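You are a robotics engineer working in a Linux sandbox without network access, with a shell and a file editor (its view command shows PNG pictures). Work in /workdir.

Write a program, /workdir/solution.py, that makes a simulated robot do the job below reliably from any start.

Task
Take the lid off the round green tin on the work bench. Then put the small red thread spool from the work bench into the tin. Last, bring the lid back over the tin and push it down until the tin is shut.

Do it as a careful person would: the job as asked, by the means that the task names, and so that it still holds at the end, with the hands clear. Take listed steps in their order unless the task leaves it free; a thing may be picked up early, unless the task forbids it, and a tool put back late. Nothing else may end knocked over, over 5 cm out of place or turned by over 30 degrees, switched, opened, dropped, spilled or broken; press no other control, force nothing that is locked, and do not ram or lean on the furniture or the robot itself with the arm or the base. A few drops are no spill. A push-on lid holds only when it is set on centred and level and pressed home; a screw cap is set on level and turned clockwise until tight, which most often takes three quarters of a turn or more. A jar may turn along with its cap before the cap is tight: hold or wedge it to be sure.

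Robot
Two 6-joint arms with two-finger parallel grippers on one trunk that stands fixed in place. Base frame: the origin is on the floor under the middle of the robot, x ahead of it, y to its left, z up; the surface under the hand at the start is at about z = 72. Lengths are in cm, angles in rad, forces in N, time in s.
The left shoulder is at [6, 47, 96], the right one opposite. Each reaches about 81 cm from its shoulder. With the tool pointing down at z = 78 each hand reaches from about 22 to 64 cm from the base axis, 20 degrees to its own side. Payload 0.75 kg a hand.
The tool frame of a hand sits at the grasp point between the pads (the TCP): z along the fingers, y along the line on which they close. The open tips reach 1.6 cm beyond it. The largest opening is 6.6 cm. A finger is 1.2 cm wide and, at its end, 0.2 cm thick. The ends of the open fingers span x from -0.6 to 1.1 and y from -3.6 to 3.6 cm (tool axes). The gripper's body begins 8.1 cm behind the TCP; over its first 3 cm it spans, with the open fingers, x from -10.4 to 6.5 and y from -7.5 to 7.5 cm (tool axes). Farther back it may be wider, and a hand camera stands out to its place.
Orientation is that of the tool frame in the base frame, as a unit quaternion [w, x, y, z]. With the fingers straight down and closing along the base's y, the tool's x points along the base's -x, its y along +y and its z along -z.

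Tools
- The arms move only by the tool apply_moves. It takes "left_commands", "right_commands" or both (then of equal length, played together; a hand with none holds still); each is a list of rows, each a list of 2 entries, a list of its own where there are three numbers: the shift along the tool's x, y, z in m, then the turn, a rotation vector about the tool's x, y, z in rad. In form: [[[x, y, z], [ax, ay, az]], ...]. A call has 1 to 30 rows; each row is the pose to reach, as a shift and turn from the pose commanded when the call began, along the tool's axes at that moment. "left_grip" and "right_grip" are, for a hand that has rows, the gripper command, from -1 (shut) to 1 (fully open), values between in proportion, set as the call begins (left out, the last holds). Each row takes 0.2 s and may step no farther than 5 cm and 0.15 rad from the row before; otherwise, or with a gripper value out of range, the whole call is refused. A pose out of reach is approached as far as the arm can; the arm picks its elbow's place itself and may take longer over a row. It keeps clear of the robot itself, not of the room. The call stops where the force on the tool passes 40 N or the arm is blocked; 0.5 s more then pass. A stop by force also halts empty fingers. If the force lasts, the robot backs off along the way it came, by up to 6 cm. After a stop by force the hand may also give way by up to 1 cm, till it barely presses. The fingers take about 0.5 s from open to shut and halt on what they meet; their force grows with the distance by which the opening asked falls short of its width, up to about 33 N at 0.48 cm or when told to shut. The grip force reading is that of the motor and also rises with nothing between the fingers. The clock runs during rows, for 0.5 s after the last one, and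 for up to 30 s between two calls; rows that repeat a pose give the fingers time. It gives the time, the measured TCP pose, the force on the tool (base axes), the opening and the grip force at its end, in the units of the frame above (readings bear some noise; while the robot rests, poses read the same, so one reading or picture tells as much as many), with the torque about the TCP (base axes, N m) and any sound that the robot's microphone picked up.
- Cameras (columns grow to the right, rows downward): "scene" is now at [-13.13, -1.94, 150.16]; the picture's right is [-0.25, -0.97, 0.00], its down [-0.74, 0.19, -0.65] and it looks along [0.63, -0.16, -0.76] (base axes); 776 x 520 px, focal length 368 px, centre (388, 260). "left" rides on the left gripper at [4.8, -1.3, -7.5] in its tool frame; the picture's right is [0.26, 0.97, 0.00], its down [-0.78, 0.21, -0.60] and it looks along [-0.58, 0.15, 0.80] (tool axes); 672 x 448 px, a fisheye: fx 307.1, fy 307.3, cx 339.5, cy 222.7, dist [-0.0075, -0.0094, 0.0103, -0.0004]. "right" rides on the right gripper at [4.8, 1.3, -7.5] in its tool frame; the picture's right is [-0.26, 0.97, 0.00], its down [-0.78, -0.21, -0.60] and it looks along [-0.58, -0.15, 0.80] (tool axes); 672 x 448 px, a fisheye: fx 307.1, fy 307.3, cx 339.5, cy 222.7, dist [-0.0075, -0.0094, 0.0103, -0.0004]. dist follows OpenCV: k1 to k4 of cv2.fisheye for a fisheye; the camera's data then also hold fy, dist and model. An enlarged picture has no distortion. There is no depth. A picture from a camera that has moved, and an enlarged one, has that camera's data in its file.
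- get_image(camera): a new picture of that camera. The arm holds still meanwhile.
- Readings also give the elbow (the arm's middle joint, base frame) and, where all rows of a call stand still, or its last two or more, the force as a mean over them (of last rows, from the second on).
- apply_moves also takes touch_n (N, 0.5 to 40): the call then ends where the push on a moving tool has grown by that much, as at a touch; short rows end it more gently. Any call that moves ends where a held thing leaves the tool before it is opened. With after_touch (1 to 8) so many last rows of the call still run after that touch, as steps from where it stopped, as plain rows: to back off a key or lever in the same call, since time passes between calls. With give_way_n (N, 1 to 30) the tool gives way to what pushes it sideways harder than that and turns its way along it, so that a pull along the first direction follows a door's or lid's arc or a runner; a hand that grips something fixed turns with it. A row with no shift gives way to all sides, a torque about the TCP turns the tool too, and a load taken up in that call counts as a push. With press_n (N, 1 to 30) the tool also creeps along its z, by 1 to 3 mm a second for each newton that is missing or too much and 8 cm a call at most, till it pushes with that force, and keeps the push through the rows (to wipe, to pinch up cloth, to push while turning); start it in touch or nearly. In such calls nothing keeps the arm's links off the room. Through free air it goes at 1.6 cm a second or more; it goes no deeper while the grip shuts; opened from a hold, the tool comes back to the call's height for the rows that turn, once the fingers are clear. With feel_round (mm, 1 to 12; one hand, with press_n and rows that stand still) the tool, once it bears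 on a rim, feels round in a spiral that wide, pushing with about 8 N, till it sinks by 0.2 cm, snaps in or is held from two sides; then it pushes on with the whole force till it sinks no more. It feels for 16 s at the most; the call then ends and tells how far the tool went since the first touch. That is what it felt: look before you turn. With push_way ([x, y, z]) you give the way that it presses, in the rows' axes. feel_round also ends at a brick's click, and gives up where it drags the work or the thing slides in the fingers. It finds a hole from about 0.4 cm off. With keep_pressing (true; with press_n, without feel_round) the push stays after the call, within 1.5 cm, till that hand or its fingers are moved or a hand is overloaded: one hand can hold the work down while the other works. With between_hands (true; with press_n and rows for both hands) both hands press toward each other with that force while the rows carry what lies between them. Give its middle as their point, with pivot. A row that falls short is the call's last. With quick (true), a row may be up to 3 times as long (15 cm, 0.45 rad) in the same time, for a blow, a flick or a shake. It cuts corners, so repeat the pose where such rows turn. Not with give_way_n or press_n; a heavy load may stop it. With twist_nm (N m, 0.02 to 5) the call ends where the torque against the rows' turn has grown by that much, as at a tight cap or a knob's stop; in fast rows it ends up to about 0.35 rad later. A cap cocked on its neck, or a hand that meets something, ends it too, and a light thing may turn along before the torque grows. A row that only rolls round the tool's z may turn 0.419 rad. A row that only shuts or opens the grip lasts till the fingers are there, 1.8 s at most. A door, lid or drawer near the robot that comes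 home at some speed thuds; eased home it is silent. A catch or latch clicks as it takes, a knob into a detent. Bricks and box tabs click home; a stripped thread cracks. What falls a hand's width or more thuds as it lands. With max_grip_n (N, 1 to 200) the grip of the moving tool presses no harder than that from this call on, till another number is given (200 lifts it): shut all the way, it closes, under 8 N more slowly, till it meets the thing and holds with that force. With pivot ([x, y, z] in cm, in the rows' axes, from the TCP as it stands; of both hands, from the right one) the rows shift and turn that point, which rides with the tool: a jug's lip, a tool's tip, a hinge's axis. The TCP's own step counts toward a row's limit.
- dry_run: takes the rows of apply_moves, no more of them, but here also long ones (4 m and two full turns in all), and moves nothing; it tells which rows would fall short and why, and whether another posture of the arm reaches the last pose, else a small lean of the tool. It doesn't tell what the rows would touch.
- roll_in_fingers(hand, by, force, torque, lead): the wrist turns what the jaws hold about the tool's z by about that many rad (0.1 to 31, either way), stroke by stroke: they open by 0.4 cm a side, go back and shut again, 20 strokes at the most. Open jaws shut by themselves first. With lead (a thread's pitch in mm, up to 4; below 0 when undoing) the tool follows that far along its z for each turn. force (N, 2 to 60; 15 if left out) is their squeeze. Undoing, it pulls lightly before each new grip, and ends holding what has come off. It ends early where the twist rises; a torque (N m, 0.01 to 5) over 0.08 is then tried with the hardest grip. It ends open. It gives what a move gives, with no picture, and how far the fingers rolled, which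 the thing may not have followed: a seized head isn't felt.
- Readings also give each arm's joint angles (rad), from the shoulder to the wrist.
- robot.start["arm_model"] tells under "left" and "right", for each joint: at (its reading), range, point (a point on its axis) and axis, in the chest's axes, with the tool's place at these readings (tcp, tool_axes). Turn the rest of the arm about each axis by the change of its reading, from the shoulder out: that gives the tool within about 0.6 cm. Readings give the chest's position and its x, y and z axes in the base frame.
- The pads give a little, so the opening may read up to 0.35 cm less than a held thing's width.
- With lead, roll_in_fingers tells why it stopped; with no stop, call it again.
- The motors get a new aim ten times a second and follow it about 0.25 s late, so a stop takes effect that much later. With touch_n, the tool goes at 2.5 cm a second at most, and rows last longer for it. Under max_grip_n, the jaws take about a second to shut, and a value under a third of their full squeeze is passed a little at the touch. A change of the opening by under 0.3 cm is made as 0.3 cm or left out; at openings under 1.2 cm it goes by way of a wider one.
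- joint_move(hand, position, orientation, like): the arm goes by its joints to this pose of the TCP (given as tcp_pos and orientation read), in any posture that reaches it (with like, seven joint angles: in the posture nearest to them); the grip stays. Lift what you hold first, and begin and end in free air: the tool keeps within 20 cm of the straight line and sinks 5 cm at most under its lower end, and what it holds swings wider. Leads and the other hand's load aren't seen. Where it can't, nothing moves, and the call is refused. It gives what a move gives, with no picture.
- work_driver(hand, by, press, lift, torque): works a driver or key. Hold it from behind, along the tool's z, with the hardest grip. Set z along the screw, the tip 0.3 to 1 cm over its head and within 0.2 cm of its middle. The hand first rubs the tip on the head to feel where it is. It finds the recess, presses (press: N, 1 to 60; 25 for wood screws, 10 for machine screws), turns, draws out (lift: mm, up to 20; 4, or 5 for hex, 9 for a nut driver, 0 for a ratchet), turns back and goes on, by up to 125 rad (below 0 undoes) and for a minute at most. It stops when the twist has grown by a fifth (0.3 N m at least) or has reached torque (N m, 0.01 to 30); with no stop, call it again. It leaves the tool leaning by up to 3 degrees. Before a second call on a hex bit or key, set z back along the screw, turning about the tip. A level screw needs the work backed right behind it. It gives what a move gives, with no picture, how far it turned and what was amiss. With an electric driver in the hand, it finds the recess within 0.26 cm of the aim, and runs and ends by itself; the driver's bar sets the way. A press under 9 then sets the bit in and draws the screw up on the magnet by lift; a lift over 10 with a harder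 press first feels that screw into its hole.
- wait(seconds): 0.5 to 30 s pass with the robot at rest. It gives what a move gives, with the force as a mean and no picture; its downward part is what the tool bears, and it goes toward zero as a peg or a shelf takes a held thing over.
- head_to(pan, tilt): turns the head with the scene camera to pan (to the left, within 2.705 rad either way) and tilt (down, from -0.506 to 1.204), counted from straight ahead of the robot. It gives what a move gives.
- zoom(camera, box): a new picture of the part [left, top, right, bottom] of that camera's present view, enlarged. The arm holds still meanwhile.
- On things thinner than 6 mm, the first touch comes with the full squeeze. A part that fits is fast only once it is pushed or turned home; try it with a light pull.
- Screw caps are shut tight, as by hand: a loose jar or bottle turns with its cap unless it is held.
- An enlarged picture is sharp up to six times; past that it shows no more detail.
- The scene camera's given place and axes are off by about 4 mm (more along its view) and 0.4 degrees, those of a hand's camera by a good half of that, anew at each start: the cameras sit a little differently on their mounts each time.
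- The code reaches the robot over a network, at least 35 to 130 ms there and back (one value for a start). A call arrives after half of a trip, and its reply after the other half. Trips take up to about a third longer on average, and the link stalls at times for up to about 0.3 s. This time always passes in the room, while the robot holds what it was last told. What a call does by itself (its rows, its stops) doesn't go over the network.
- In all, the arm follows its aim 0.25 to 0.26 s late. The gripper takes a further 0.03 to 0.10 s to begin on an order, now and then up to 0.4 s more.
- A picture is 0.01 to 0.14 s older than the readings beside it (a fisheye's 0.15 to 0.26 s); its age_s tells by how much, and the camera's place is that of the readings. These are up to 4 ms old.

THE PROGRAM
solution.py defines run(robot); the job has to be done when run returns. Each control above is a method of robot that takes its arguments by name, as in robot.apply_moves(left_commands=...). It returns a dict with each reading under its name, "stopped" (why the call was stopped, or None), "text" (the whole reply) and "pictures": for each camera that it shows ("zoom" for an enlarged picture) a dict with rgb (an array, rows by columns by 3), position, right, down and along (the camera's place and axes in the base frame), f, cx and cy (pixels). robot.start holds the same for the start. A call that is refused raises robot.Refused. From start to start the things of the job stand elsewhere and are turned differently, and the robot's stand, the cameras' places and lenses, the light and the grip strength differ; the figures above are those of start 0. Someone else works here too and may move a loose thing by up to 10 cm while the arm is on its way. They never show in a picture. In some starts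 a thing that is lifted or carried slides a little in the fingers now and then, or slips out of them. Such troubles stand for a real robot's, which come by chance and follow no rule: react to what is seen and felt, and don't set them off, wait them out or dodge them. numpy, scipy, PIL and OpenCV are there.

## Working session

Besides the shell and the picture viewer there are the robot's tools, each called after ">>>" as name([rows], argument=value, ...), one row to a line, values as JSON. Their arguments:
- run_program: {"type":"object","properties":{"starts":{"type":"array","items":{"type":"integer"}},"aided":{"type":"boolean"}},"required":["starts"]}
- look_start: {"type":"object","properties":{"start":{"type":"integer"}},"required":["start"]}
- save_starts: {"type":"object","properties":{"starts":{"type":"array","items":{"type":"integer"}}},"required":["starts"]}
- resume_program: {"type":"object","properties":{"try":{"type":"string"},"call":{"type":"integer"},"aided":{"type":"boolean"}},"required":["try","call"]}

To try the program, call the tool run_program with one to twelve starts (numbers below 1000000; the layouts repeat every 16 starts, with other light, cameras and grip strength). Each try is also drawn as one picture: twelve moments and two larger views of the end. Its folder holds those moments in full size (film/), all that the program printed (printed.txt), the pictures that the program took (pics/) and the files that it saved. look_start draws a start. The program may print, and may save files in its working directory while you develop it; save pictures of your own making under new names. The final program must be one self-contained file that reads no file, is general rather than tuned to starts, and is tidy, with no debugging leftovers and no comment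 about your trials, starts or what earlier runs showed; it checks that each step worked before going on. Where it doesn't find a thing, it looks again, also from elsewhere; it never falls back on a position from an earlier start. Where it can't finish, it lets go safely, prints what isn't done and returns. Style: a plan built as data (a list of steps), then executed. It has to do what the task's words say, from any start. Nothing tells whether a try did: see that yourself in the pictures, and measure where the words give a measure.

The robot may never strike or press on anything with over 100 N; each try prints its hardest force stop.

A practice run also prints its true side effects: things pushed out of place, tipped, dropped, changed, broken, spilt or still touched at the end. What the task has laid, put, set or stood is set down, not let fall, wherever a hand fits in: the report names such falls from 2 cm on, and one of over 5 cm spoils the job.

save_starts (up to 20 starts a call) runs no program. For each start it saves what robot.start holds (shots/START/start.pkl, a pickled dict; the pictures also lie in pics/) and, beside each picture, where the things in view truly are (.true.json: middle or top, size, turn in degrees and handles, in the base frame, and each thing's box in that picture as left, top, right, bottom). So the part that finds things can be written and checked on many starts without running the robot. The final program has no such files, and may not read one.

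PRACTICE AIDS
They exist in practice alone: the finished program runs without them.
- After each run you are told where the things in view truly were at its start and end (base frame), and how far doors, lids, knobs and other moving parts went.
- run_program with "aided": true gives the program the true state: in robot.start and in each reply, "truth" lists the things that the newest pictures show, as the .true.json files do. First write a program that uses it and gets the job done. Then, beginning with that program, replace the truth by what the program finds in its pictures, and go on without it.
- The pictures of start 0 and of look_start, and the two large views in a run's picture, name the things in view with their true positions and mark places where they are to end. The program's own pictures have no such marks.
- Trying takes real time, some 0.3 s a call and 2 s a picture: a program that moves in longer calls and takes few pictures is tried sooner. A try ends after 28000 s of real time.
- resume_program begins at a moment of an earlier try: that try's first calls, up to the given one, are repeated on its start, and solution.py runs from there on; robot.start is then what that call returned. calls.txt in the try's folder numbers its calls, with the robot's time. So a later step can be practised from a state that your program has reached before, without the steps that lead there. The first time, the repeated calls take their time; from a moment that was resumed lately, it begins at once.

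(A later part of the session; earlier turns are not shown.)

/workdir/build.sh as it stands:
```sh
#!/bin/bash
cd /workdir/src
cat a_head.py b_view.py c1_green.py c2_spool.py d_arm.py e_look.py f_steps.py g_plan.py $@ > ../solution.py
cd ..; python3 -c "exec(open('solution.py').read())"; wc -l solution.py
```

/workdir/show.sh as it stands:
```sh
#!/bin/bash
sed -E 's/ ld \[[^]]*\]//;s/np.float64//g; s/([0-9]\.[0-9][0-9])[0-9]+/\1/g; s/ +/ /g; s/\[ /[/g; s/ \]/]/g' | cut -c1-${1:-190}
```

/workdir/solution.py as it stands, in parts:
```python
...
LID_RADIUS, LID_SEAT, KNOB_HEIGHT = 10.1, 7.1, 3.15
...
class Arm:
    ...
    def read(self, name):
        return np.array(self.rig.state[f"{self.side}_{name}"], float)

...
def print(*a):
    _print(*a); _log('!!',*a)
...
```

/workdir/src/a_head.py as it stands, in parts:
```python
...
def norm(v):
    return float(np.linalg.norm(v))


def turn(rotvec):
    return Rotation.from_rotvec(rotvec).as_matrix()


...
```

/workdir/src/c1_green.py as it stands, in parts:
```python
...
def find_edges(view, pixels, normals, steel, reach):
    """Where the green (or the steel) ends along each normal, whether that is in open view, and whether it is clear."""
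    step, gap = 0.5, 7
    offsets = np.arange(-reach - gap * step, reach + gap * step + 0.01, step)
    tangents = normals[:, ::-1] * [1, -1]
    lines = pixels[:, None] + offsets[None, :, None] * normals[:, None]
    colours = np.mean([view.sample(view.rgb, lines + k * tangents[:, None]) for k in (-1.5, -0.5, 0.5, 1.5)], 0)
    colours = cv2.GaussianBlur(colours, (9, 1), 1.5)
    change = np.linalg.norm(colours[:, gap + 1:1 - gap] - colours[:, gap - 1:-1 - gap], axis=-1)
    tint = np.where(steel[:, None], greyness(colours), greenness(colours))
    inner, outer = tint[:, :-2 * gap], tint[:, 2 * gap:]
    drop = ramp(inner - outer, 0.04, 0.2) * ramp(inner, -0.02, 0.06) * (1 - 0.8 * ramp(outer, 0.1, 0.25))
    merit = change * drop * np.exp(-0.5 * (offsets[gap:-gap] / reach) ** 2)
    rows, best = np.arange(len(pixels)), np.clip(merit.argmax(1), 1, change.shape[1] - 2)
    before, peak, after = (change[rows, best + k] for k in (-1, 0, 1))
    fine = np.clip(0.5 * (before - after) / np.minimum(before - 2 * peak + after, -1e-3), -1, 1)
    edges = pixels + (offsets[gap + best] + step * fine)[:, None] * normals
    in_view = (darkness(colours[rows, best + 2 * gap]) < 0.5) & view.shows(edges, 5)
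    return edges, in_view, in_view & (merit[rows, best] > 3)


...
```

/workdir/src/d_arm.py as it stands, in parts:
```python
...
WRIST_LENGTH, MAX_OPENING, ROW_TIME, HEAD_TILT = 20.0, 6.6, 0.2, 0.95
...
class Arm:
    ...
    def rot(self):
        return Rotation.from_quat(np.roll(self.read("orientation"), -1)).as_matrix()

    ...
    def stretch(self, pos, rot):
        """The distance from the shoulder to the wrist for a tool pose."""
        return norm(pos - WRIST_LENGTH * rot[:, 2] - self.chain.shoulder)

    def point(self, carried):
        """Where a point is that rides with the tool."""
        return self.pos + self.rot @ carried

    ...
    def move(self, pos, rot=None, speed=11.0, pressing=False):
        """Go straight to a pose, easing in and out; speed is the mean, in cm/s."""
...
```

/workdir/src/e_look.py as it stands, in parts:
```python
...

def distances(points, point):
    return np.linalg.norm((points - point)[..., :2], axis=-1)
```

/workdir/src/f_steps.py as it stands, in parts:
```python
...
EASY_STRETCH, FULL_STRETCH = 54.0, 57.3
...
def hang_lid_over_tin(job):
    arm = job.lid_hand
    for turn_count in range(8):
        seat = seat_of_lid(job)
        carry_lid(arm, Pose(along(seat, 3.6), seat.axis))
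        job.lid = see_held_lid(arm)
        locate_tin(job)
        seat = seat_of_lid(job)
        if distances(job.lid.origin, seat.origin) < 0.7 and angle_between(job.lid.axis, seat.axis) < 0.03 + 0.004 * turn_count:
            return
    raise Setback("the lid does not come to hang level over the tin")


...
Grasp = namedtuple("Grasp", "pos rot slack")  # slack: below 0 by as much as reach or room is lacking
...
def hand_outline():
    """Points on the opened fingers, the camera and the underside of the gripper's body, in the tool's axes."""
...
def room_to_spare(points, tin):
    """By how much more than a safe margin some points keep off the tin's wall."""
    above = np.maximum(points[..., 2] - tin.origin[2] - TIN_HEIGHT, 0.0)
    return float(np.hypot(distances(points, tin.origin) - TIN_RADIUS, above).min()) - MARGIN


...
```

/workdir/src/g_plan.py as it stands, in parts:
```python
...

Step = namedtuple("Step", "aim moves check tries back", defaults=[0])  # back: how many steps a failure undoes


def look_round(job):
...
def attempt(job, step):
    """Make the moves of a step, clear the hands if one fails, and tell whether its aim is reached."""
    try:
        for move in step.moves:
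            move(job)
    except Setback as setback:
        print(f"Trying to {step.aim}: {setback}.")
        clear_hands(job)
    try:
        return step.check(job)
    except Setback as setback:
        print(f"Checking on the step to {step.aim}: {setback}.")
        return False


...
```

```bash
cd /workdir; for s in 110 111; do echo "--- $s"; grep -B9 -A8 'does not show' runs/028_start$s/dbg.txt | ./show.sh | cut -c1-200; done; for s in 104 108 106; do echo "--- $s"; grep -B4 -A3 'slipped' runs/028_start$s/dbg.txt | ./show.sh | cut -c1-200; done
```

```text
--- 110
 way right ((-10.51, (-6.35)), WayIn(lean=(0.40), height=4.3, short=(0.0)))
-- pass_spool_on
 39 grip l t 43.6 p [29.82 38.08 105.35] F [13 -5 5] o 5.21 L[47.2 -31.7 72.02]/0 T[46.4 -8. 72.]/0 S[46. 16.6 74.1]/0
 40 move l t 47.0 p [43.48 19.12 84.85] e [-0.2 0.11 -0.79] F [-13 10 2] o 5.21 L[47.2 -31.7 72.02]/0 T[46.4 -8. 72.]/0 S[46. 16.6 74.1]/0
 * fit_spool hand 0.02 [47.44 16.31 72.84] tilt [-17.39 9.72] 0.0s
 * find_spool hand 0.7 [46.33 16.93 73.63] tilt [-1.14 -0.44] 0.1s
 42 move l t 48.9 p [45.84 17.36 78.78] e [-0.01 0.07 -0.53] F [-15 10 4] o 5.21 L[47.2 -31.7 72.02]/0 T[46.4 -8. 72.]/0 S[40. 19.1 74.1]/0
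 * fit_spool hand 0.0 [49.98 15.33 69.56] tilt [-12.58 4.91] 0.0s
 * find_spool hand 0.02 [60.04 28.9 70.05] tilt [43.14 37.4] 0.2s
!! Trying to put the spool into the tin: the hand's camera does not show the spool.
 44 move l t 51.1 p [45.73 17.39 88.85] e [-0.11 0.03 -0.15] F [-2 2 -9] o 5.21 L[47.2 -31.7 72.02]/0 T[46.4 -8. 72.]/0 S[40. 19.1 74.1]/0
 45 move l t 54.5 p [29.75 38.25 105.25] e [-0.27 0.27 0.24] F [11 -6 5] o 5.21 L[47.2 -31.7 72.02]/0 T[46.4 -8. 72.]/0 S[40. 19.1 74.1]/0
== spool_is_in_tin
 * fit_tin scene 0.7 [47.75 -8.18 72.] tilt [0. 0.] 0.0s
 * find_spool scene 0.0 None 0.0s
 * find_spool scene 0.65 [41.52 18.7 74.15] tilt [-0.33 -0.13] 0.4s
== -> False
== pick_up_spool
--- 111
 * find_spool scene 0.67 [29.2 20.96 74.15] tilt [-0.19 -0.12] 0.4s
 way left ((0.0, (-1.06)), WayIn(lean=(0.15), height=3.1, short=(0.75)))
 way right ((-6.72, (-5.21)), WayIn(lean=(0.40), height=4.3, short=(0.0)))
 37 grip l t 42.0 p [29.93 38.23 105.06] F [9 -4 4] o 5.2 L[36.9 -27.8 72.02]/0 T[38.4 -4.3 72.]/0 S[29.2 20.4 74.1]/0
 38 move l t 44.7 p [25.69 25.08 85.08] e [-0.01 0.19 -0.3] F [1 0 7] o 5.2 L[36.9 -27.8 72.02]/0 T[38.4 -4.3 72.]/0 S[29.2 20.4 74.1]/0
 * fit_spool hand 0.75 [29.5 20.3 73.31] tilt [0.23 0.68] 0.0s
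 40 move l t 46.8 p [28.81 20.95 78.68] e [-0.11 0. -0.25] F [-6 8 5] o 5.2 L[36.9 -27.8 72.02]/0 T[38.4 -4.3 72.]/0 S[28.4 10.5 74.1]/0
 * fit_spool hand 0.0 [32.9 18.04 69.64] tilt [-10.5 8.32] 0.0s
 * find_spool hand 0.01 [42.24 20.76 68.86] tilt [6.76 56.89] 0.2s
!! Trying to put the spool into the tin: the hand's camera does not show the spool.
 42 move l t 49.0 p [28.85 21. 89.12] e [0.04 0.05 0.12] F [-1 -1 -10] o 5.2 L[36.9 -27.8 72.02]/0 T[38.4 -4.3 72.]/0 S[28.4 10.5 74.1]/0
 43 move l t 51.8 p [29.96 38.2 105.09] e [-0.05 0.19 0.11] F [2 -2 -8] o 5.2 L[36.9 -27.8 72.02]/0 T[38.4 -4.3 72.]/0 S[28.4 10.5 74.1]/0
== spool_is_in_tin
 * fit_tin scene 0.94 [38.34 -3.79 72.] tilt [0. 0.] 0.0s
 * find_spool scene 0.0 None 0.0s
 * find_spool scene 0.64 [28.41 11.05 74.15] tilt [-0.25 -0.06] 0.4s
== -> False
== pick_up_spool
--- 104
 132 grip r t 173.2 p [40.64 -35.52 76.64] F [-6 -3 10] o 1.92 L[40.1 -35.3 72.02]/0 T[41.8 -11.8 72.]/0 S[41.5 -12.4 74.5]/0
 * find_lid hand 0.96 [39.94 -35.72 72.76] tilt [2.7 1.86] 0.2s
== set_lid_on_tin
 134 move r t 175.2 p [40.67 -35.33 78.11] e [-0.09 0.11 -1.03] F [2 1 2] o 0.0 stopped in row 3 (right hand): the held thing left the tool; L[40.1 -35.3 72.02]/0 T[41.8 -11.8 72.]/0 S[41.5 
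!! Trying to shut the tin: the lid slipped out of the fingers.
 135 grip r t 176.7 p [40.7 -35.31 78.11] F [2 1 1] o 4.65 L[40.1 -35.3 72.02]/0 T[41.8 -11.8 72.]/0 S[41.5 -12.4 74.5]/0
 136 move r t 178.7 p [40.6 -35.44 88.89] e [-0.1 -0.13 -0.11] F [0 0 -9] o 4.65 L[40.1 -35.3 72.02]/0 T[41.8 -11.8 72.]/0 S[41.5 -12.4 74.5]/0
 137 move r t 181.1 p [29.95 -37.82 105.06] e [-0.04 0.18 0.08] F [2 -1 -9] o 4.65 L[40.1 -35.3 72.02]/0 T[41.8 -11.8 72.]/0 S[41.5 -12.4 74.5]/0
--
 148 grip r t 190.8 p [40.56 -35.43 76.67] F [-13 -5 10] o 1.89 L[40. -35.2 72.02]/0 T[41.8 -11.8 72.]/0 S[41.5 -12.4 74.5]/0
 * find_lid hand 0.96 [39.93 -35.61 72.76] tilt [2.68 1.87] 0.2s
== set_lid_on_tin
 150 move r t 192.7 p [40.65 -35.38 77.6] e [-0.03 -0.03 -1.57] F [3 1 1] o 0.0 stopped in row 3 (right hand): the held thing left the tool; L[40. -35.2 72.02]/0 T[41.8 -11.8 72.]/0 S[41.5 -
!! Trying to shut the tin: the lid slipped out of the fingers.
 151 grip r t 194.3 p [40.65 -35.37 77.6] F [3 2 0] o 4.65 L[40. -35.2 72.02]/0 T[41.8 -11.8 72.]/0 S[41.5 -12.4 74.5]/0
 152 move r t 196.4 p [40.61 -35.44 88.72] e [-0.04 -0.07 -0.28] F [1 1 -10] o 4.65 L[40. -35.2 72.02]/0 T[41.8 -11.8 72.]/0 S[41.5 -12.4 74.5]/0
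 153 move r t 198.8 p [29.82 -37.89 105.12] e [-0.17 0.11 0.14] F [2 0 -8] o 4.65 L[40. -35.2 72.02]/0 T[41.8 -11.8 72.]/0 S[41.5 -12.4 74.5]/0
--- 108
 * find_lid hand 0.95 [41.17 -6.44 79.55] tilt [0.58 -0.24] 0.2s
 * fit_tin scene 0.83 [41.74 -5.93 72.] tilt [0. 0.] 0.0s
== lift_lid
 20 move r t 22.9 p [41.56 -6.42 85.47] e [-0.05 -0.05 -0.52] F [-6 -6 -2] o 0.0 stopped in row 5 (right hand): the held thing left the tool; L[41.5 -6.4 79.02]/0 T[41.5 -6.5 72.]/0 S[44.8 2
!! Trying to take the lid off the tin: the lid slipped out of the fingers.
 21 grip r t 24.5 p [41.55 -6.43 85.47] F [-7 -8 -2] o 4.55 L[41.5 -6.4 79.02]/0 T[41.5 -6.5 72.]/0 S[44.8 22. 74.1]/0
 22 move r t 25.7 p [41.44 -6.58 88.52] e [-0.11 -0.15 -0.48] F [-2 -2 -9] o 4.55 L[41.5 -6.4 79.02]/0 T[41.5 -6.5 72.]/0 S[44.8 22. 74.1]/0
 23 move r t 29.7 p [29.76 -38.31 105.23] e [-0.24 -0.31 0.24] F [6 4 1] o 4.55 L[41.5 -6.4 79.02]/0 T[41.5 -6.5 72.]/0 S[44.8 22. 74.1]/0
--
 * find_lid hand 0.98 [38.85 -29.9 72.4] tilt [0.27 -0.23] 0.2s
== set_lid_on_tin
 92 move r t 114.2 p [39.34 -29.88 78.95] e [0.04 0.06 0.11] F [-2 -2 -10] o 2.0 L[39.1 -29.9 74.62]/0 T[41.2 -6.3 72.]/0 S[41. -5.2 74.5]/0
 93 move r t 116.2 p [39.3 -29.89 84.9] e [-0.08 0.02 -2.15] F [1 1 2] o 0.0 stopped in row 5 (right hand): the held thing left the tool; L[39. -30. 72.02]/0 T[41.2 -6.3 72.]/0 S[41. -5.2 74
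!! Trying to shut the tin: the lid slipped out of the fingers.
 94 grip r t 117.8 p [39.3 -29.89 84.9] F [1 0 2] o 4.58 L[39. -30. 72.02]/0 T[41.2 -6.3 72.]/0 S[41. -5.2 74.5]/0
 95 move r t 119.0 p [39.18 -29.95 88.98] e [-0.12 -0.06 -0.02] F [-2 0 -9] o 4.58 L[39. -30. 72.02]/0 T[41.2 -6.3 72.]/0 S[41. -5.2 74.5]/0
 96 move r t 121.7 p [29.81 -38.1 105.14] e [-0.19 -0.1 0.15] F [0 1 -9] o 4.58 L[39. -30. 72.02]/0 T[41.2 -6.3 72.]/0 S[41. -5.2 74.5]/0
--- 106
 * find_lid hand 0.94 [42.8 -32.93 72.04] tilt [-3.6 0.97] 0.2s
== set_lid_on_tin
 112 move r t 146.2 p [42.76 -32.86 78.44] e [-0.06 0.07 0.05] F [12 4 -10] o 1.99 L[42.3 -33.6 74.52]/0 T[45.2 -10.1 72.]/0 S[45.5 -10.1 74.5]/0
 113 move r t 148.9 p [42.04 -32.69 87.81] e [-0.13 0.01 0.21] F [0 0 0] o 0.0 heard: thud stopped in row 8 (right hand): the held thing left the tool; L[41.3 -32.9 72.02]/0 T[45.2 -10.1 72.
!! Trying to shut the tin: the lid slipped out of the fingers.
 114 grip r t 150.5 p [42.04 -32.69 87.81] F [0 1 -1] o 4.63 L[41.3 -32.9 72.02]/0 T[45.2 -10.1 72.]/0 S[45.5 -10.1 74.5]/0
 115 move r t 153.1 p [29.9 -37.95 105.1] e [-0.09 0.05 0.11] F [2 2 -8] o 4.63 L[41.3 -32.9 72.02]/0 T[45.2 -10.1 72.]/0 S[45.5 -10.1 74.5]/0
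== tin_is_shut
```

```bash
cd /workdir; sed -n '/== spool_is_in_tin/,$p' runs/028_start103/dbg.txt | ./show.sh | cut -c1-200 | head -24
```

```text
== spool_is_in_tin
 * fit_tin scene 0.88 [45.7 -6.47 72.] tilt [0. 0.] 0.0s
 * find_spool scene 0.69 [45.6 -6.35 74.15] tilt [-0.31 0.04] 0.2s
== -> True
== locate_lid
 * find_lid scene 0.59 [43.94 -30.2 72.] tilt [0. 0.] 0.1s
== grip_lid
 89 grip r t 112.2 p [29.96 -38.23 105.4] F [12 6 5] o 4.65 L[44.1 -30.8 72.02]/0 T[45.9 -6.9 72.]/0 S[45.5 -6.8 74.5]/0
 90 move r t 115.2 p [41.43 -31.19 83.32] e [-0.28 0. -0.25] F [-12 -6 4] o 4.65 L[44.1 -30.8 72.02]/0 T[45.9 -6.9 72.]/0 S[45.5 -6.8 74.5]/0
 * find_lid hand 0.99 [44.35 -29.96 72.33] tilt [-0.86 -0.85] 0.2s
 92 move r t 117.1 p [44.18 -30.24 78.85] e [0.05 -0.13 -0.15] F [-13 -4 5] o 4.65 L[44.1 -30.8 72.02]/0 T[45.9 -6.9 72.]/0 S[45.5 -6.8 74.5]/0
 * find_lid hand 0.92 [44.21 -29.96 72.32] tilt [-1.02 -1.06] 0.2s
 94 move r t 118.6 p [44.62 -29.79 76.69] e [0.24 0.13 0.16] F [4 1 6] o 4.65 L[44.1 -30.8 72.02]/0 T[45.9 -6.9 72.]/0 S[45.5 -6.8 74.5]/0
 * find_lid hand 0.82 [44.05 -29.96 72.2] tilt [-1.14 -1.16] 0.2s
 96 nudge r t 120.0 p [44.21 -29.86 76.03] e [-0.07 0.04 -0.09] F [-3 -1 4] o 4.65 L[44.1 -30.8 72.02]/0 T[45.9 -6.9 72.]/0 S[45.5 -6.8 74.5]/0
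 97 grip r t 121.6 p [44.2 -30.01 75.96] F [3 1 6] o 2.02 L[43.8 -30.4 72.02]/0 T[45.9 -6.9 72.]/0 S[45.5 -6.8 74.5]/0
 * find_lid hand 0.81 [43.87 -29.65 72.42] tilt [-0.95 -1.1] 0.2s
== set_lid_on_tin
 99 move r t 123.5 p [44.16 -30.07 78.34] e [0.01 -0.01 -0.12] F [9 5 -12] o 2.02 L[43.8 -30.5 74.32]/0 T[45.9 -6.9 72.]/0 S[45.5 -6.8 74.5]/0
 100 move r t 125.6 p [44.07 -30.54 86.61] e [0.07 -0.3 -0.2] F [-1 1 -12] o 2.02 L[43.7 -30.9 82.62]/0 T[45.9 -6.9 72.]/0 S[45.5 -6.8 74.5]/0
 * find_lid hand 0.65 [43.72 -30.16 83.07] tilt [-0.87 -1.24] 0.3s
-- hang_lid_over_tin
 102 move r t 129.1 p [45.9 -6.45 86.34] e [-0.17 -0.18 -0.42] F [-18 -18 -2] o 2.02 L[45.7 -7.1 82.32]/1 T[45.9 -6.9 72.]/0 S[45.5 -6.8 74.5]/0
 * find_lid hand 0.9 [45.48 -6.29 82.77] tilt [-0.72 0.14] 0.2s
```

View /workdir/runs/028_start96/film.png

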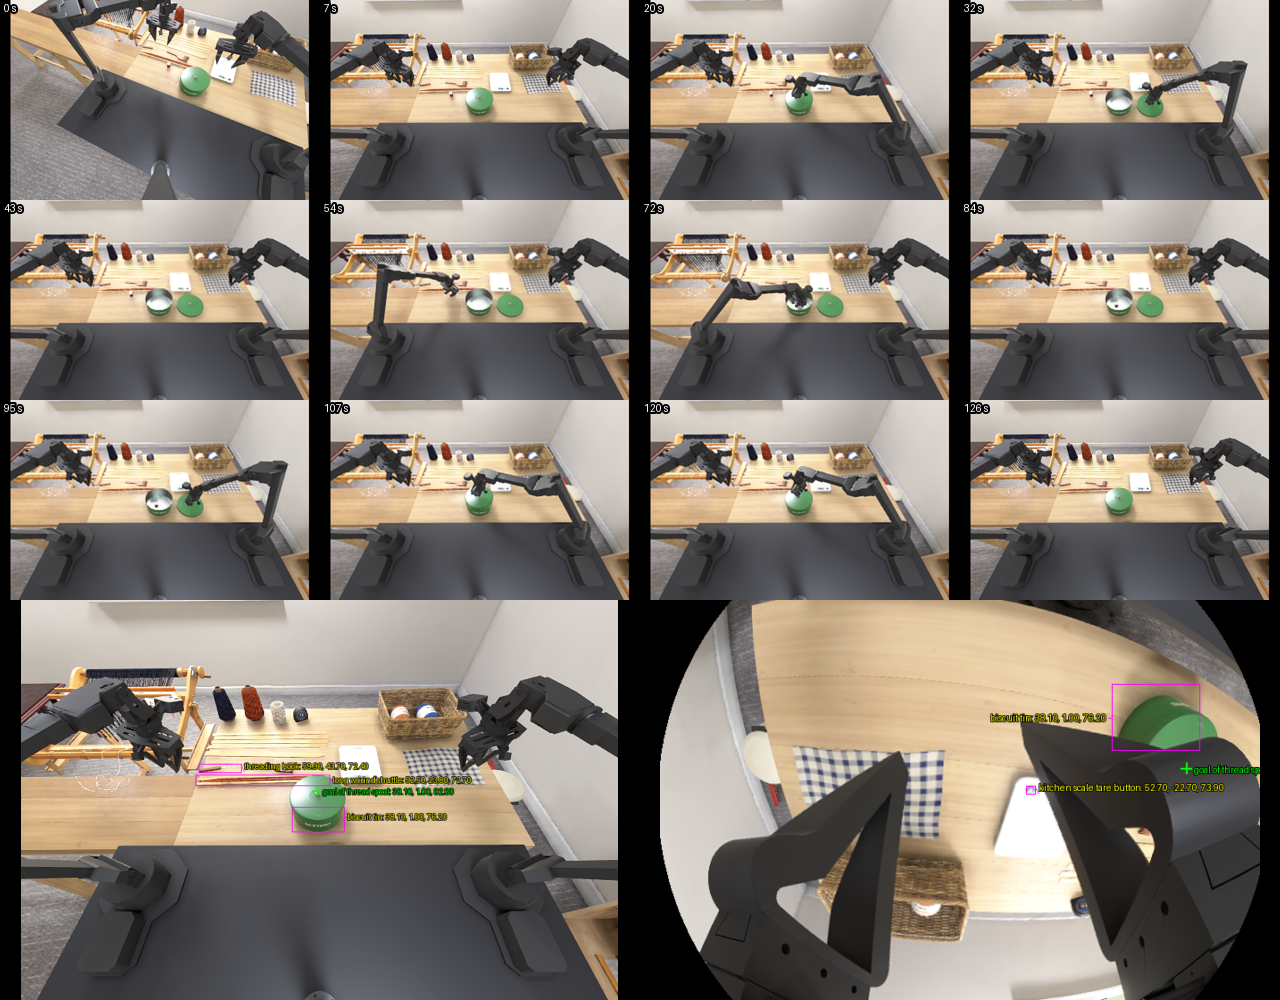

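```bash
cd /workdir; sed -n '/-- hang_lid_over_tin/,$p' runs/028_start103/dbg.txt | ./show.sh 230 | head -50
```

```text
-- hang_lid_over_tin
 102 move r t 129.1 p [45.9 -6.45 86.34] e [-0.17 -0.18 -0.42] F [-18 -18 -2] o 2.02 L[45.7 -7.1 82.32]/1 T[45.9 -6.9 72.]/0 S[45.5 -6.8 74.5]/0
 * find_lid hand 0.9 [45.48 -6.29 82.77] tilt [-0.72 0.14] 0.2s
 * fit_tin scene 0.89 [45.69 -6.47 72.] tilt [0. 0.] 0.0s
-- ease_lid_on
 105 nudge r t 130.8 p [46.04 -6.23 85.44] e [-0.01 -0.03 -0.25] F [-15 -16 0] o 2.02 L[45.9 -6.9 81.42]/1 T[45.9 -6.9 72.]/0 S[45.5 -6.8 74.5]/0
 106 nudge r t 132.0 p [46.04 -6.17 84.42] e [-0.02 0.03 -0.28] F [-18 -19 -2] o 2.02 L[45.9 -6.9 80.42]/1 T[45.9 -6.9 72.]/0 S[45.5 -6.8 74.5]/0
 107 nudge r t 133.4 p [46.18 -6.11 83.84] e [0.13 0.09 0.16] F [-8 -9 1] o 2.02 L[46. -6.8 79.72]/3 T[45.9 -6.9 72.]/0 S[45.5 -6.8 74.5]/0
 108 nudge r t 134.5 p [46.19 -6.08 83.37] e [0.14 0.11 0.27] F [2 2 6] o 2.02 L[46.1 -6.8 79.32]/1 T[46. -6.8 72.]/0 S[45.6 -6.7 74.5]/0
 109 nudge r t 135.7 p [46.21 -6.13 83.15] e [0.14 0.07 0.52] F [-6 -7 8] o 2.02 heard: snap L[46. -6.8 79.12]/0 T[46. -6.8 72.]/0 S[45.6 -6.7 74.5]/0
 110 nudge r t 136.8 p [46.2 -6.13 83.14] e [0.12 0.07 -0.01] F [-9 -10 12] o 2.02 L[46. -6.8 79.12]/0 T[46. -6.8 72.]/0 S[45.6 -6.7 74.5]/0
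== push_lid_home
 111 press r t 138.0 p [46.16 -6.18 83.14] F [-11 -12 4] o 2.02 L[46. -6.8 79.12]/0 T[46. -6.8 72.]/0 S[45.5 -6.7 74.5]/0
 112 grip r t 139.6 p [45.96 -6.4 82.8] F [-12 -15 3] o 4.59 L[45.9 -6.9 79.12]/0 T[45.9 -6.9 72.]/0 S[47.2 -13.5 74.5]/0
 113 press r t 140.7 p [45.99 -6.37 82.77] F [-19 -22 10] o 4.59 L[46. -6.9 79.12]/0 T[46. -6.9 72.]/0 S[47.2 -13.5 74.5]/0
 114 press r t 141.8 p [46.08 -6.28 82.8] F [1 -1 18] o 4.59 L[46. -6.9 79.12]/0 T[46. -6.9 72.]/0 S[47.2 -13.5 74.5]/0
 115 move r t 143.2 p [45.67 -6.66 86.05] e [-0.41 -0.38 -2.95] F [-1 0 -8] o 4.62 L[46. -6.9 79.12]/0 T[46. -6.9 72.]/0 S[47.2 -13.5 74.5]/0
 116 move r t 144.3 p [45.61 -6.73 88.34] e [-0.06 -0.07 -0.66] F [-1 -1 -9] o 4.62 L[46. -6.9 79.12]/0 T[46. -6.9 72.]/0 S[47.2 -13.5 74.5]/0
 117 move r t 148.5 p [29.72 -38.24 105.42] e [-0.29 -0.24 0.43] F [12 5 4] o 4.62 L[46. -6.9 79.12]/0 T[46. -6.9 72.]/0 S[47.2 -13.5 74.5]/0
== tin_is_shut
 * find_lid scene 0.49 [45.53 -6.29 79.1] tilt [0. 0.] 0.1s
 * fit_tin scene 0.88 [45.74 -6.39 72.] tilt [0. 0.] 0.0s
== -> True
== spool_is_not_outside
 * find_spool scene 0.11 [67.83 4.33 74.15] tilt [-0.2 0.02] 0.2s
== -> True
!! Done: the spool is in the tin and the tin is shut.
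```

```bash
cd /workdir; cat runs/0[12][0-9]*/printed.txt | grep -v '^ ' | sort | uniq -c | sort -rn | head -30; grep -l 'spool slipped' runs/*/printed.txt; ls runs | wc -l; ./build.sh; python3 -m pyflakes solution.py 2>&1 | head; awk 'length>125' solution.py | wc -l; awk '{ if (length>m) m=length } END {print m}' solution.py; python3 - <<'E'
import re,ast
s=open('/workdir/solution.py').read()
t=ast.parse(s)
names=set()
for n in ast.walk(t):
    if isinstance(n,(ast.FunctionDef,ast.ClassDef)): names.add(n.name)
    if isinstance(n,ast.Name) and isinstance(n.ctx,ast.Store): names.add(n.id)
    if isinstance(n,ast.arg): names.add(n.arg)
print([n for n in names if len(re.findall(r'\b'+n+r'\b',s))<2])
E
```

```text
     90 Done: the spool is in the tin and the tin is shut.
     29 Checking on the step to put the spool into the tin: the spool is nowhere to be seen.
     25 Trying to put the spool into the tin: the spool is nowhere to be seen.
     21 == grip_lid
     20 Trying to shut the tin: the lid slipped out of the fingers.
     20 Trying to put the spool into the tin: the fingers missed the spool.
     19 == lift_lid
     19 == -> True
     19 == -> False
     18 Trying to put the spool into the tin: the hand's camera does not show the spool.
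     17 Trying to put the spool into the tin: the spool slipped out of the fingers.
     16 == spool_is_in_tin
     16 == pick_up_spool
     11 == tin_is_open
     11 == lay_lid_aside
     10 == tin_is_shut
     10 == locate_lid
      9 Trying to put the spool into the tin: the spool has moved.
      8 Trying to shut the tin: the hand's camera does not show the lid.
      8 Checking on the step to take the lid off the tin: the tin does not show clearly.
      7 Trying to take the lid off the tin: the lid slipped out of the fingers.
      7 Not done: put the spool into the tin; shut the tin; see that the spool has stayed inside.
      6 Trying to put the spool into the tin: the hand's camera does not show the tin.
      6 == things_are_found
      6 == look_round
      5 Trying to take the lid off the tin: the hand's camera does not show the lid.
      4 == set_spool_in_tin
      4 == release_lid
      4 == push_lid_home
      4 == bring_lid_over_tin
runs/020_start54/printed.txt
runs/020_start55/printed.txt
runs/020_start56/printed.txt
runs/020_start57/printed.txt
runs/020_start58/printed.txt
runs/020_start59/printed.txt
runs/020_start60/printed.txt
runs/020_start61/printed.txt
runs/021_start55/printed.txt
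runs/021_start58/printed.txt
runs/021_start60/printed.txt
runs/024_start55/printed.txt
runs/024_start58/printed.txt
runs/024_start69/printed.txt
runs/024_start73/printed.txt
runs/024_start78/printed.txt
114
1312 solution.py
python3.13: No module named pyflakes
3
127
[]
```

```bash
cd /workdir; awk 'length>120 {print FILENAME":"FNR": "$0}' src/[a-g]*.py
```

```text
src/c1_green.py:111:     edge = radii[len(radii) - 1 - plain[ends, ::-1].argmax(1), None] * np.column_stack([np.cos(angles), np.sin(angles)])[ends]
src/c2_spool.py:85:             likely = 0.25 < area / scale ** 2 < 16 and max(width, height) < 6 * scale and norm((place - near)[:2]) < span
src/d_arm.py:167:         rest, order = [[[0.0] * 3, [0.0] * 3]] * 4, {f"{self.side}_grip": 2 * opening / MAX_OPENING - 1, "max_grip_n": force}
src/f_steps.py:154:     cost = 10.0 * np.maximum(LID_RADIUS + 2.5 - room, 0.0) + 0.2 * apart + 2.0 * np.maximum(np.abs(reach - 42.0) - 9.0, 0.0)
src/f_steps.py:189:         if distances(job.lid.origin, seat.origin) < 0.7 and angle_between(job.lid.axis, seat.axis) < 0.03 + 0.004 * turn_count:
src/f_steps.py:289:         rolls = (np.arctan2(spool.axis[1], spool.axis[0]) - bearing + np.pi / 2) % np.pi - np.pi / 2 + np.pi * np.arange(-1, 2)
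src/f_steps.py:297:         room, reach = min(room_to_spare(swept, tin), room_to_spare(sight, tin)), FULL_STRETCH + 1 - arm.stretch(pos, rot)
src/f_steps.py:298:         choices.append((min(room, 0.7) + min(reach, 0.0) - 0.5 * abs(roll), Grasp(pos, rot, min(2.0 * room, reach, 0.0))))
src/f_steps.py:307:         reach, room = FULL_STRETCH - max(arm.stretch(pos, rot), taking), room_to_spare(pos + hand_outline() @ rot.T, tin)
```

```bash
cd /workdir; cp -r src src_v028; python3 - <<'E'
def sub(f,pairs):
    s=open('src/'+f).read()
    for a,b in pairs:
        assert s.count(a)==1,(f,a)
        s=s.replace(a,b)
    open('src/'+f,'w').write(s)
sub('c1_green.py',[("""    edge = radii[len(radii) - 1 - plain[ends, ::-1].argmax(1), None] * np.column_stack([np.cos(angles), np.sin(angles)])[ends]
""","""    outermost = radii[::-1][plain[ends, ::-1].argmax(1)]
    edge = outermost[:, None] * np.column_stack([np.cos(angles), np.sin(angles)])[ends]
"""),
('''"""Where the green (or the steel) ends along each normal, whether that is in open view, and whether it is clear."""''',
 '''"""Where the green (or the steel) ends along each normal, whether that is in view, and whether it is clear."""''')])
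sub('c2_spool.py',[("""            likely = 0.25 < area / scale ** 2 < 16 and max(width, height) < 6 * scale and norm((place - near)[:2]) < span
            if likely and all(""","""            sized = 0.25 < area / scale ** 2 < 16 and max(width, height) < 6 * scale
            if sized and distances(place, near) < span and all(""")])
sub('d_arm.py',[("""        rest, order = [[[0.0] * 3, [0.0] * 3]] * 4, {f"{self.side}_grip": 2 * opening / MAX_OPENING - 1, "max_grip_n": force}
""","""        rest = [[[0.0] * 3, [0.0] * 3]] * 4
        order = {f"{self.side}_grip": 2 * opening / MAX_OPENING - 1, "max_grip_n": force}
""")])
sub('e_look.py',[("""

def distances(points, point):
    return np.linalg.norm((points - point)[..., :2], axis=-1)
""","")])
sub('a_head.py',[("""def turn(rotvec):""",'''def distances(points, point):
    """Level distances from a point."""
    return np.linalg.norm((points - point)[..., :2], axis=-1)


def turn(rotvec):''')])
sub('f_steps.py',[("""    cost = 10.0 * np.maximum(LID_RADIUS + 2.5 - room, 0.0) + 0.2 * apart + 2.0 * np.maximum(np.abs(reach - 42.0) - 9.0, 0.0)
""","""    cramped, awkward = np.maximum(LID_RADIUS + 2.5 - room, 0.0), np.maximum(np.abs(reach - 42.0) - 9.0, 0.0)
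    cost = 10.0 * cramped + 2.0 * awkward + 0.2 * apart
"""),
("""    for turn_count in range(8):""","""    for slant in np.linspace(0.03, 0.058, 8):"""),
(""" < 0.03 + 0.004 * turn_count:""",""" < slant:"""),
("""        rolls = (np.arctan2(spool.axis[1], spool.axis[0]) - bearing + np.pi / 2) % np.pi - np.pi / 2 + np.pi * np.arange(-1, 2)
""","""        rolls = (np.arctan2(spool.axis[1], spool.axis[0]) - bearing) % np.pi - np.array([np.pi, 0.0])
"""),
("""        room, reach = min(room_to_spare(swept, tin), room_to_spare(sight, tin)), FULL_STRETCH + 1 - arm.stretch(pos, rot)
        choices.append((min(room, 0.7) + min(reach, 0.0) - 0.5 * abs(roll), Grasp(pos, rot, min(2.0 * room, reach, 0.0))))
""","""        room = min(room_to_spare(swept, tin), room_to_spare(sight, tin), 0.7)
        reach = min(FULL_STRETCH + 1 - arm.stretch(pos, rot), 0.0)
        choices.append((room + reach - 0.5 * abs(roll), Grasp(pos, rot, min(2.0 * room, reach))))
"""),
("""        reach, room = FULL_STRETCH - max(arm.stretch(pos, rot), taking), room_to_spare(pos + hand_outline() @ rot.T, tin)
""","""        reach = FULL_STRETCH - max(arm.stretch(pos, rot), taking)
        room = room_to_spare(pos + hand_outline() @ rot.T, tin)
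""")])
sub('g_plan.py',[("""a failure undoes
""","""a failure undoes
TROUBLES = (Setback, ValueError, cv2.error)  # the last two: a fit that breaks down on a senseless picture
"""),
("""            move(job)
    except Setback as setback:""","""            move(job)
    except TROUBLES as setback:"""),
("""        return step.check(job)
    except Setback as setback:""","""        return step.check(job)
    except TROUBLES as setback:""")])
E
./build.sh; awk 'length>120' solution.py; grep -n -B3 '^# -----' solution.py | cut -c1-110; python3 -c "import numpy as np; print(issubclass(np.linalg.LinAlgError,ValueError))"
```

```text
1319 solution.py
18-    """A step did not work out; the plan may take it up again."""
19-
20-
21:# ---------------------------------------------------------------- geometry
--
64-    return turn(UP * heading) @ turn([0.0, -lean, 0.0]) @ np.diag([-1.0, 1.0, -1.0])
65-
66-
67:# ---------------------------------------------------------------- pictures
--
201-        tints = tints[(np.abs(np.log(tints / WOOD)).max(1) < 0.25) & (tints[:, 0] > 1.0)]
202-        return WOOD / np.median(tints, 0) if len(tints) > 100 else np.ones(3)
203-
204:# ---------------------------------------------------------------- finding the lid and the tin
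--
364-    return np.array([swing(UP, axis) @ turn([a, b, 0]) @ UP for a in grid for b in grid if np.hypot(a, b) 
365-
366-
367:# ---------------------------------------------------------------- finding the spool
--
464-    return best
465-
466-
467:# ---------------------------------------------------------------- the robot
--
678-        return View(self.call("zoom", camera="scene", box=box)["pictures"]["zoom"], self.gains.get("scene"
679-
680-
681:# ---------------------------------------------------------------- looking for things
--
841-    return grid[::2, ::2].reshape(-1, 3), room[::2, ::2].ravel()
842-
843-
844:# ---------------------------------------------------------------- handling things
--
920-    let_go(arm, opening)
921-
922-
923:# ---------------------------------------------------------------- the lid
--
1081-    return job.pressed and last_sound(job) == "snap" and on_tin(job.lid, job.tin)
1082-
1083-
1084:# ---------------------------------------------------------------- the spool
--
1240-    return find_spool(job.rig.enlarged(job.tin.origin, 70.0), job.tin.origin, 25.0, 0.02, 0.01).score < 0
1241-
1242-
1243:# ---------------------------------------------------------------- the plan
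True
```

```bash
cd /workdir; echo >> src/b_view.py; ./build.sh; sed -n 200,207p solution.py; grep -n -i -E 'truth|open\(|dbg|debug|start [0-9]|trial|earlier' solution.py; cp solution.py sol_v029.py
```

```text
1320 solution.py
        tints = (colours / colours[..., 1:2])[(red > max(0.7 * np.percentile(red, 92), 105)) & (red < 250)]
        tints = tints[(np.abs(np.log(tints / WOOD)).max(1) < 0.25) & (tints[:, 0] > 1.0)]
        return WOOD / np.median(tints, 0) if len(tints) > 100 else np.ones(3)


# ---------------------------------------------------------------- finding the lid and the tin

def outward(pixels, inside):
1009:def tin_is_open(job):
```

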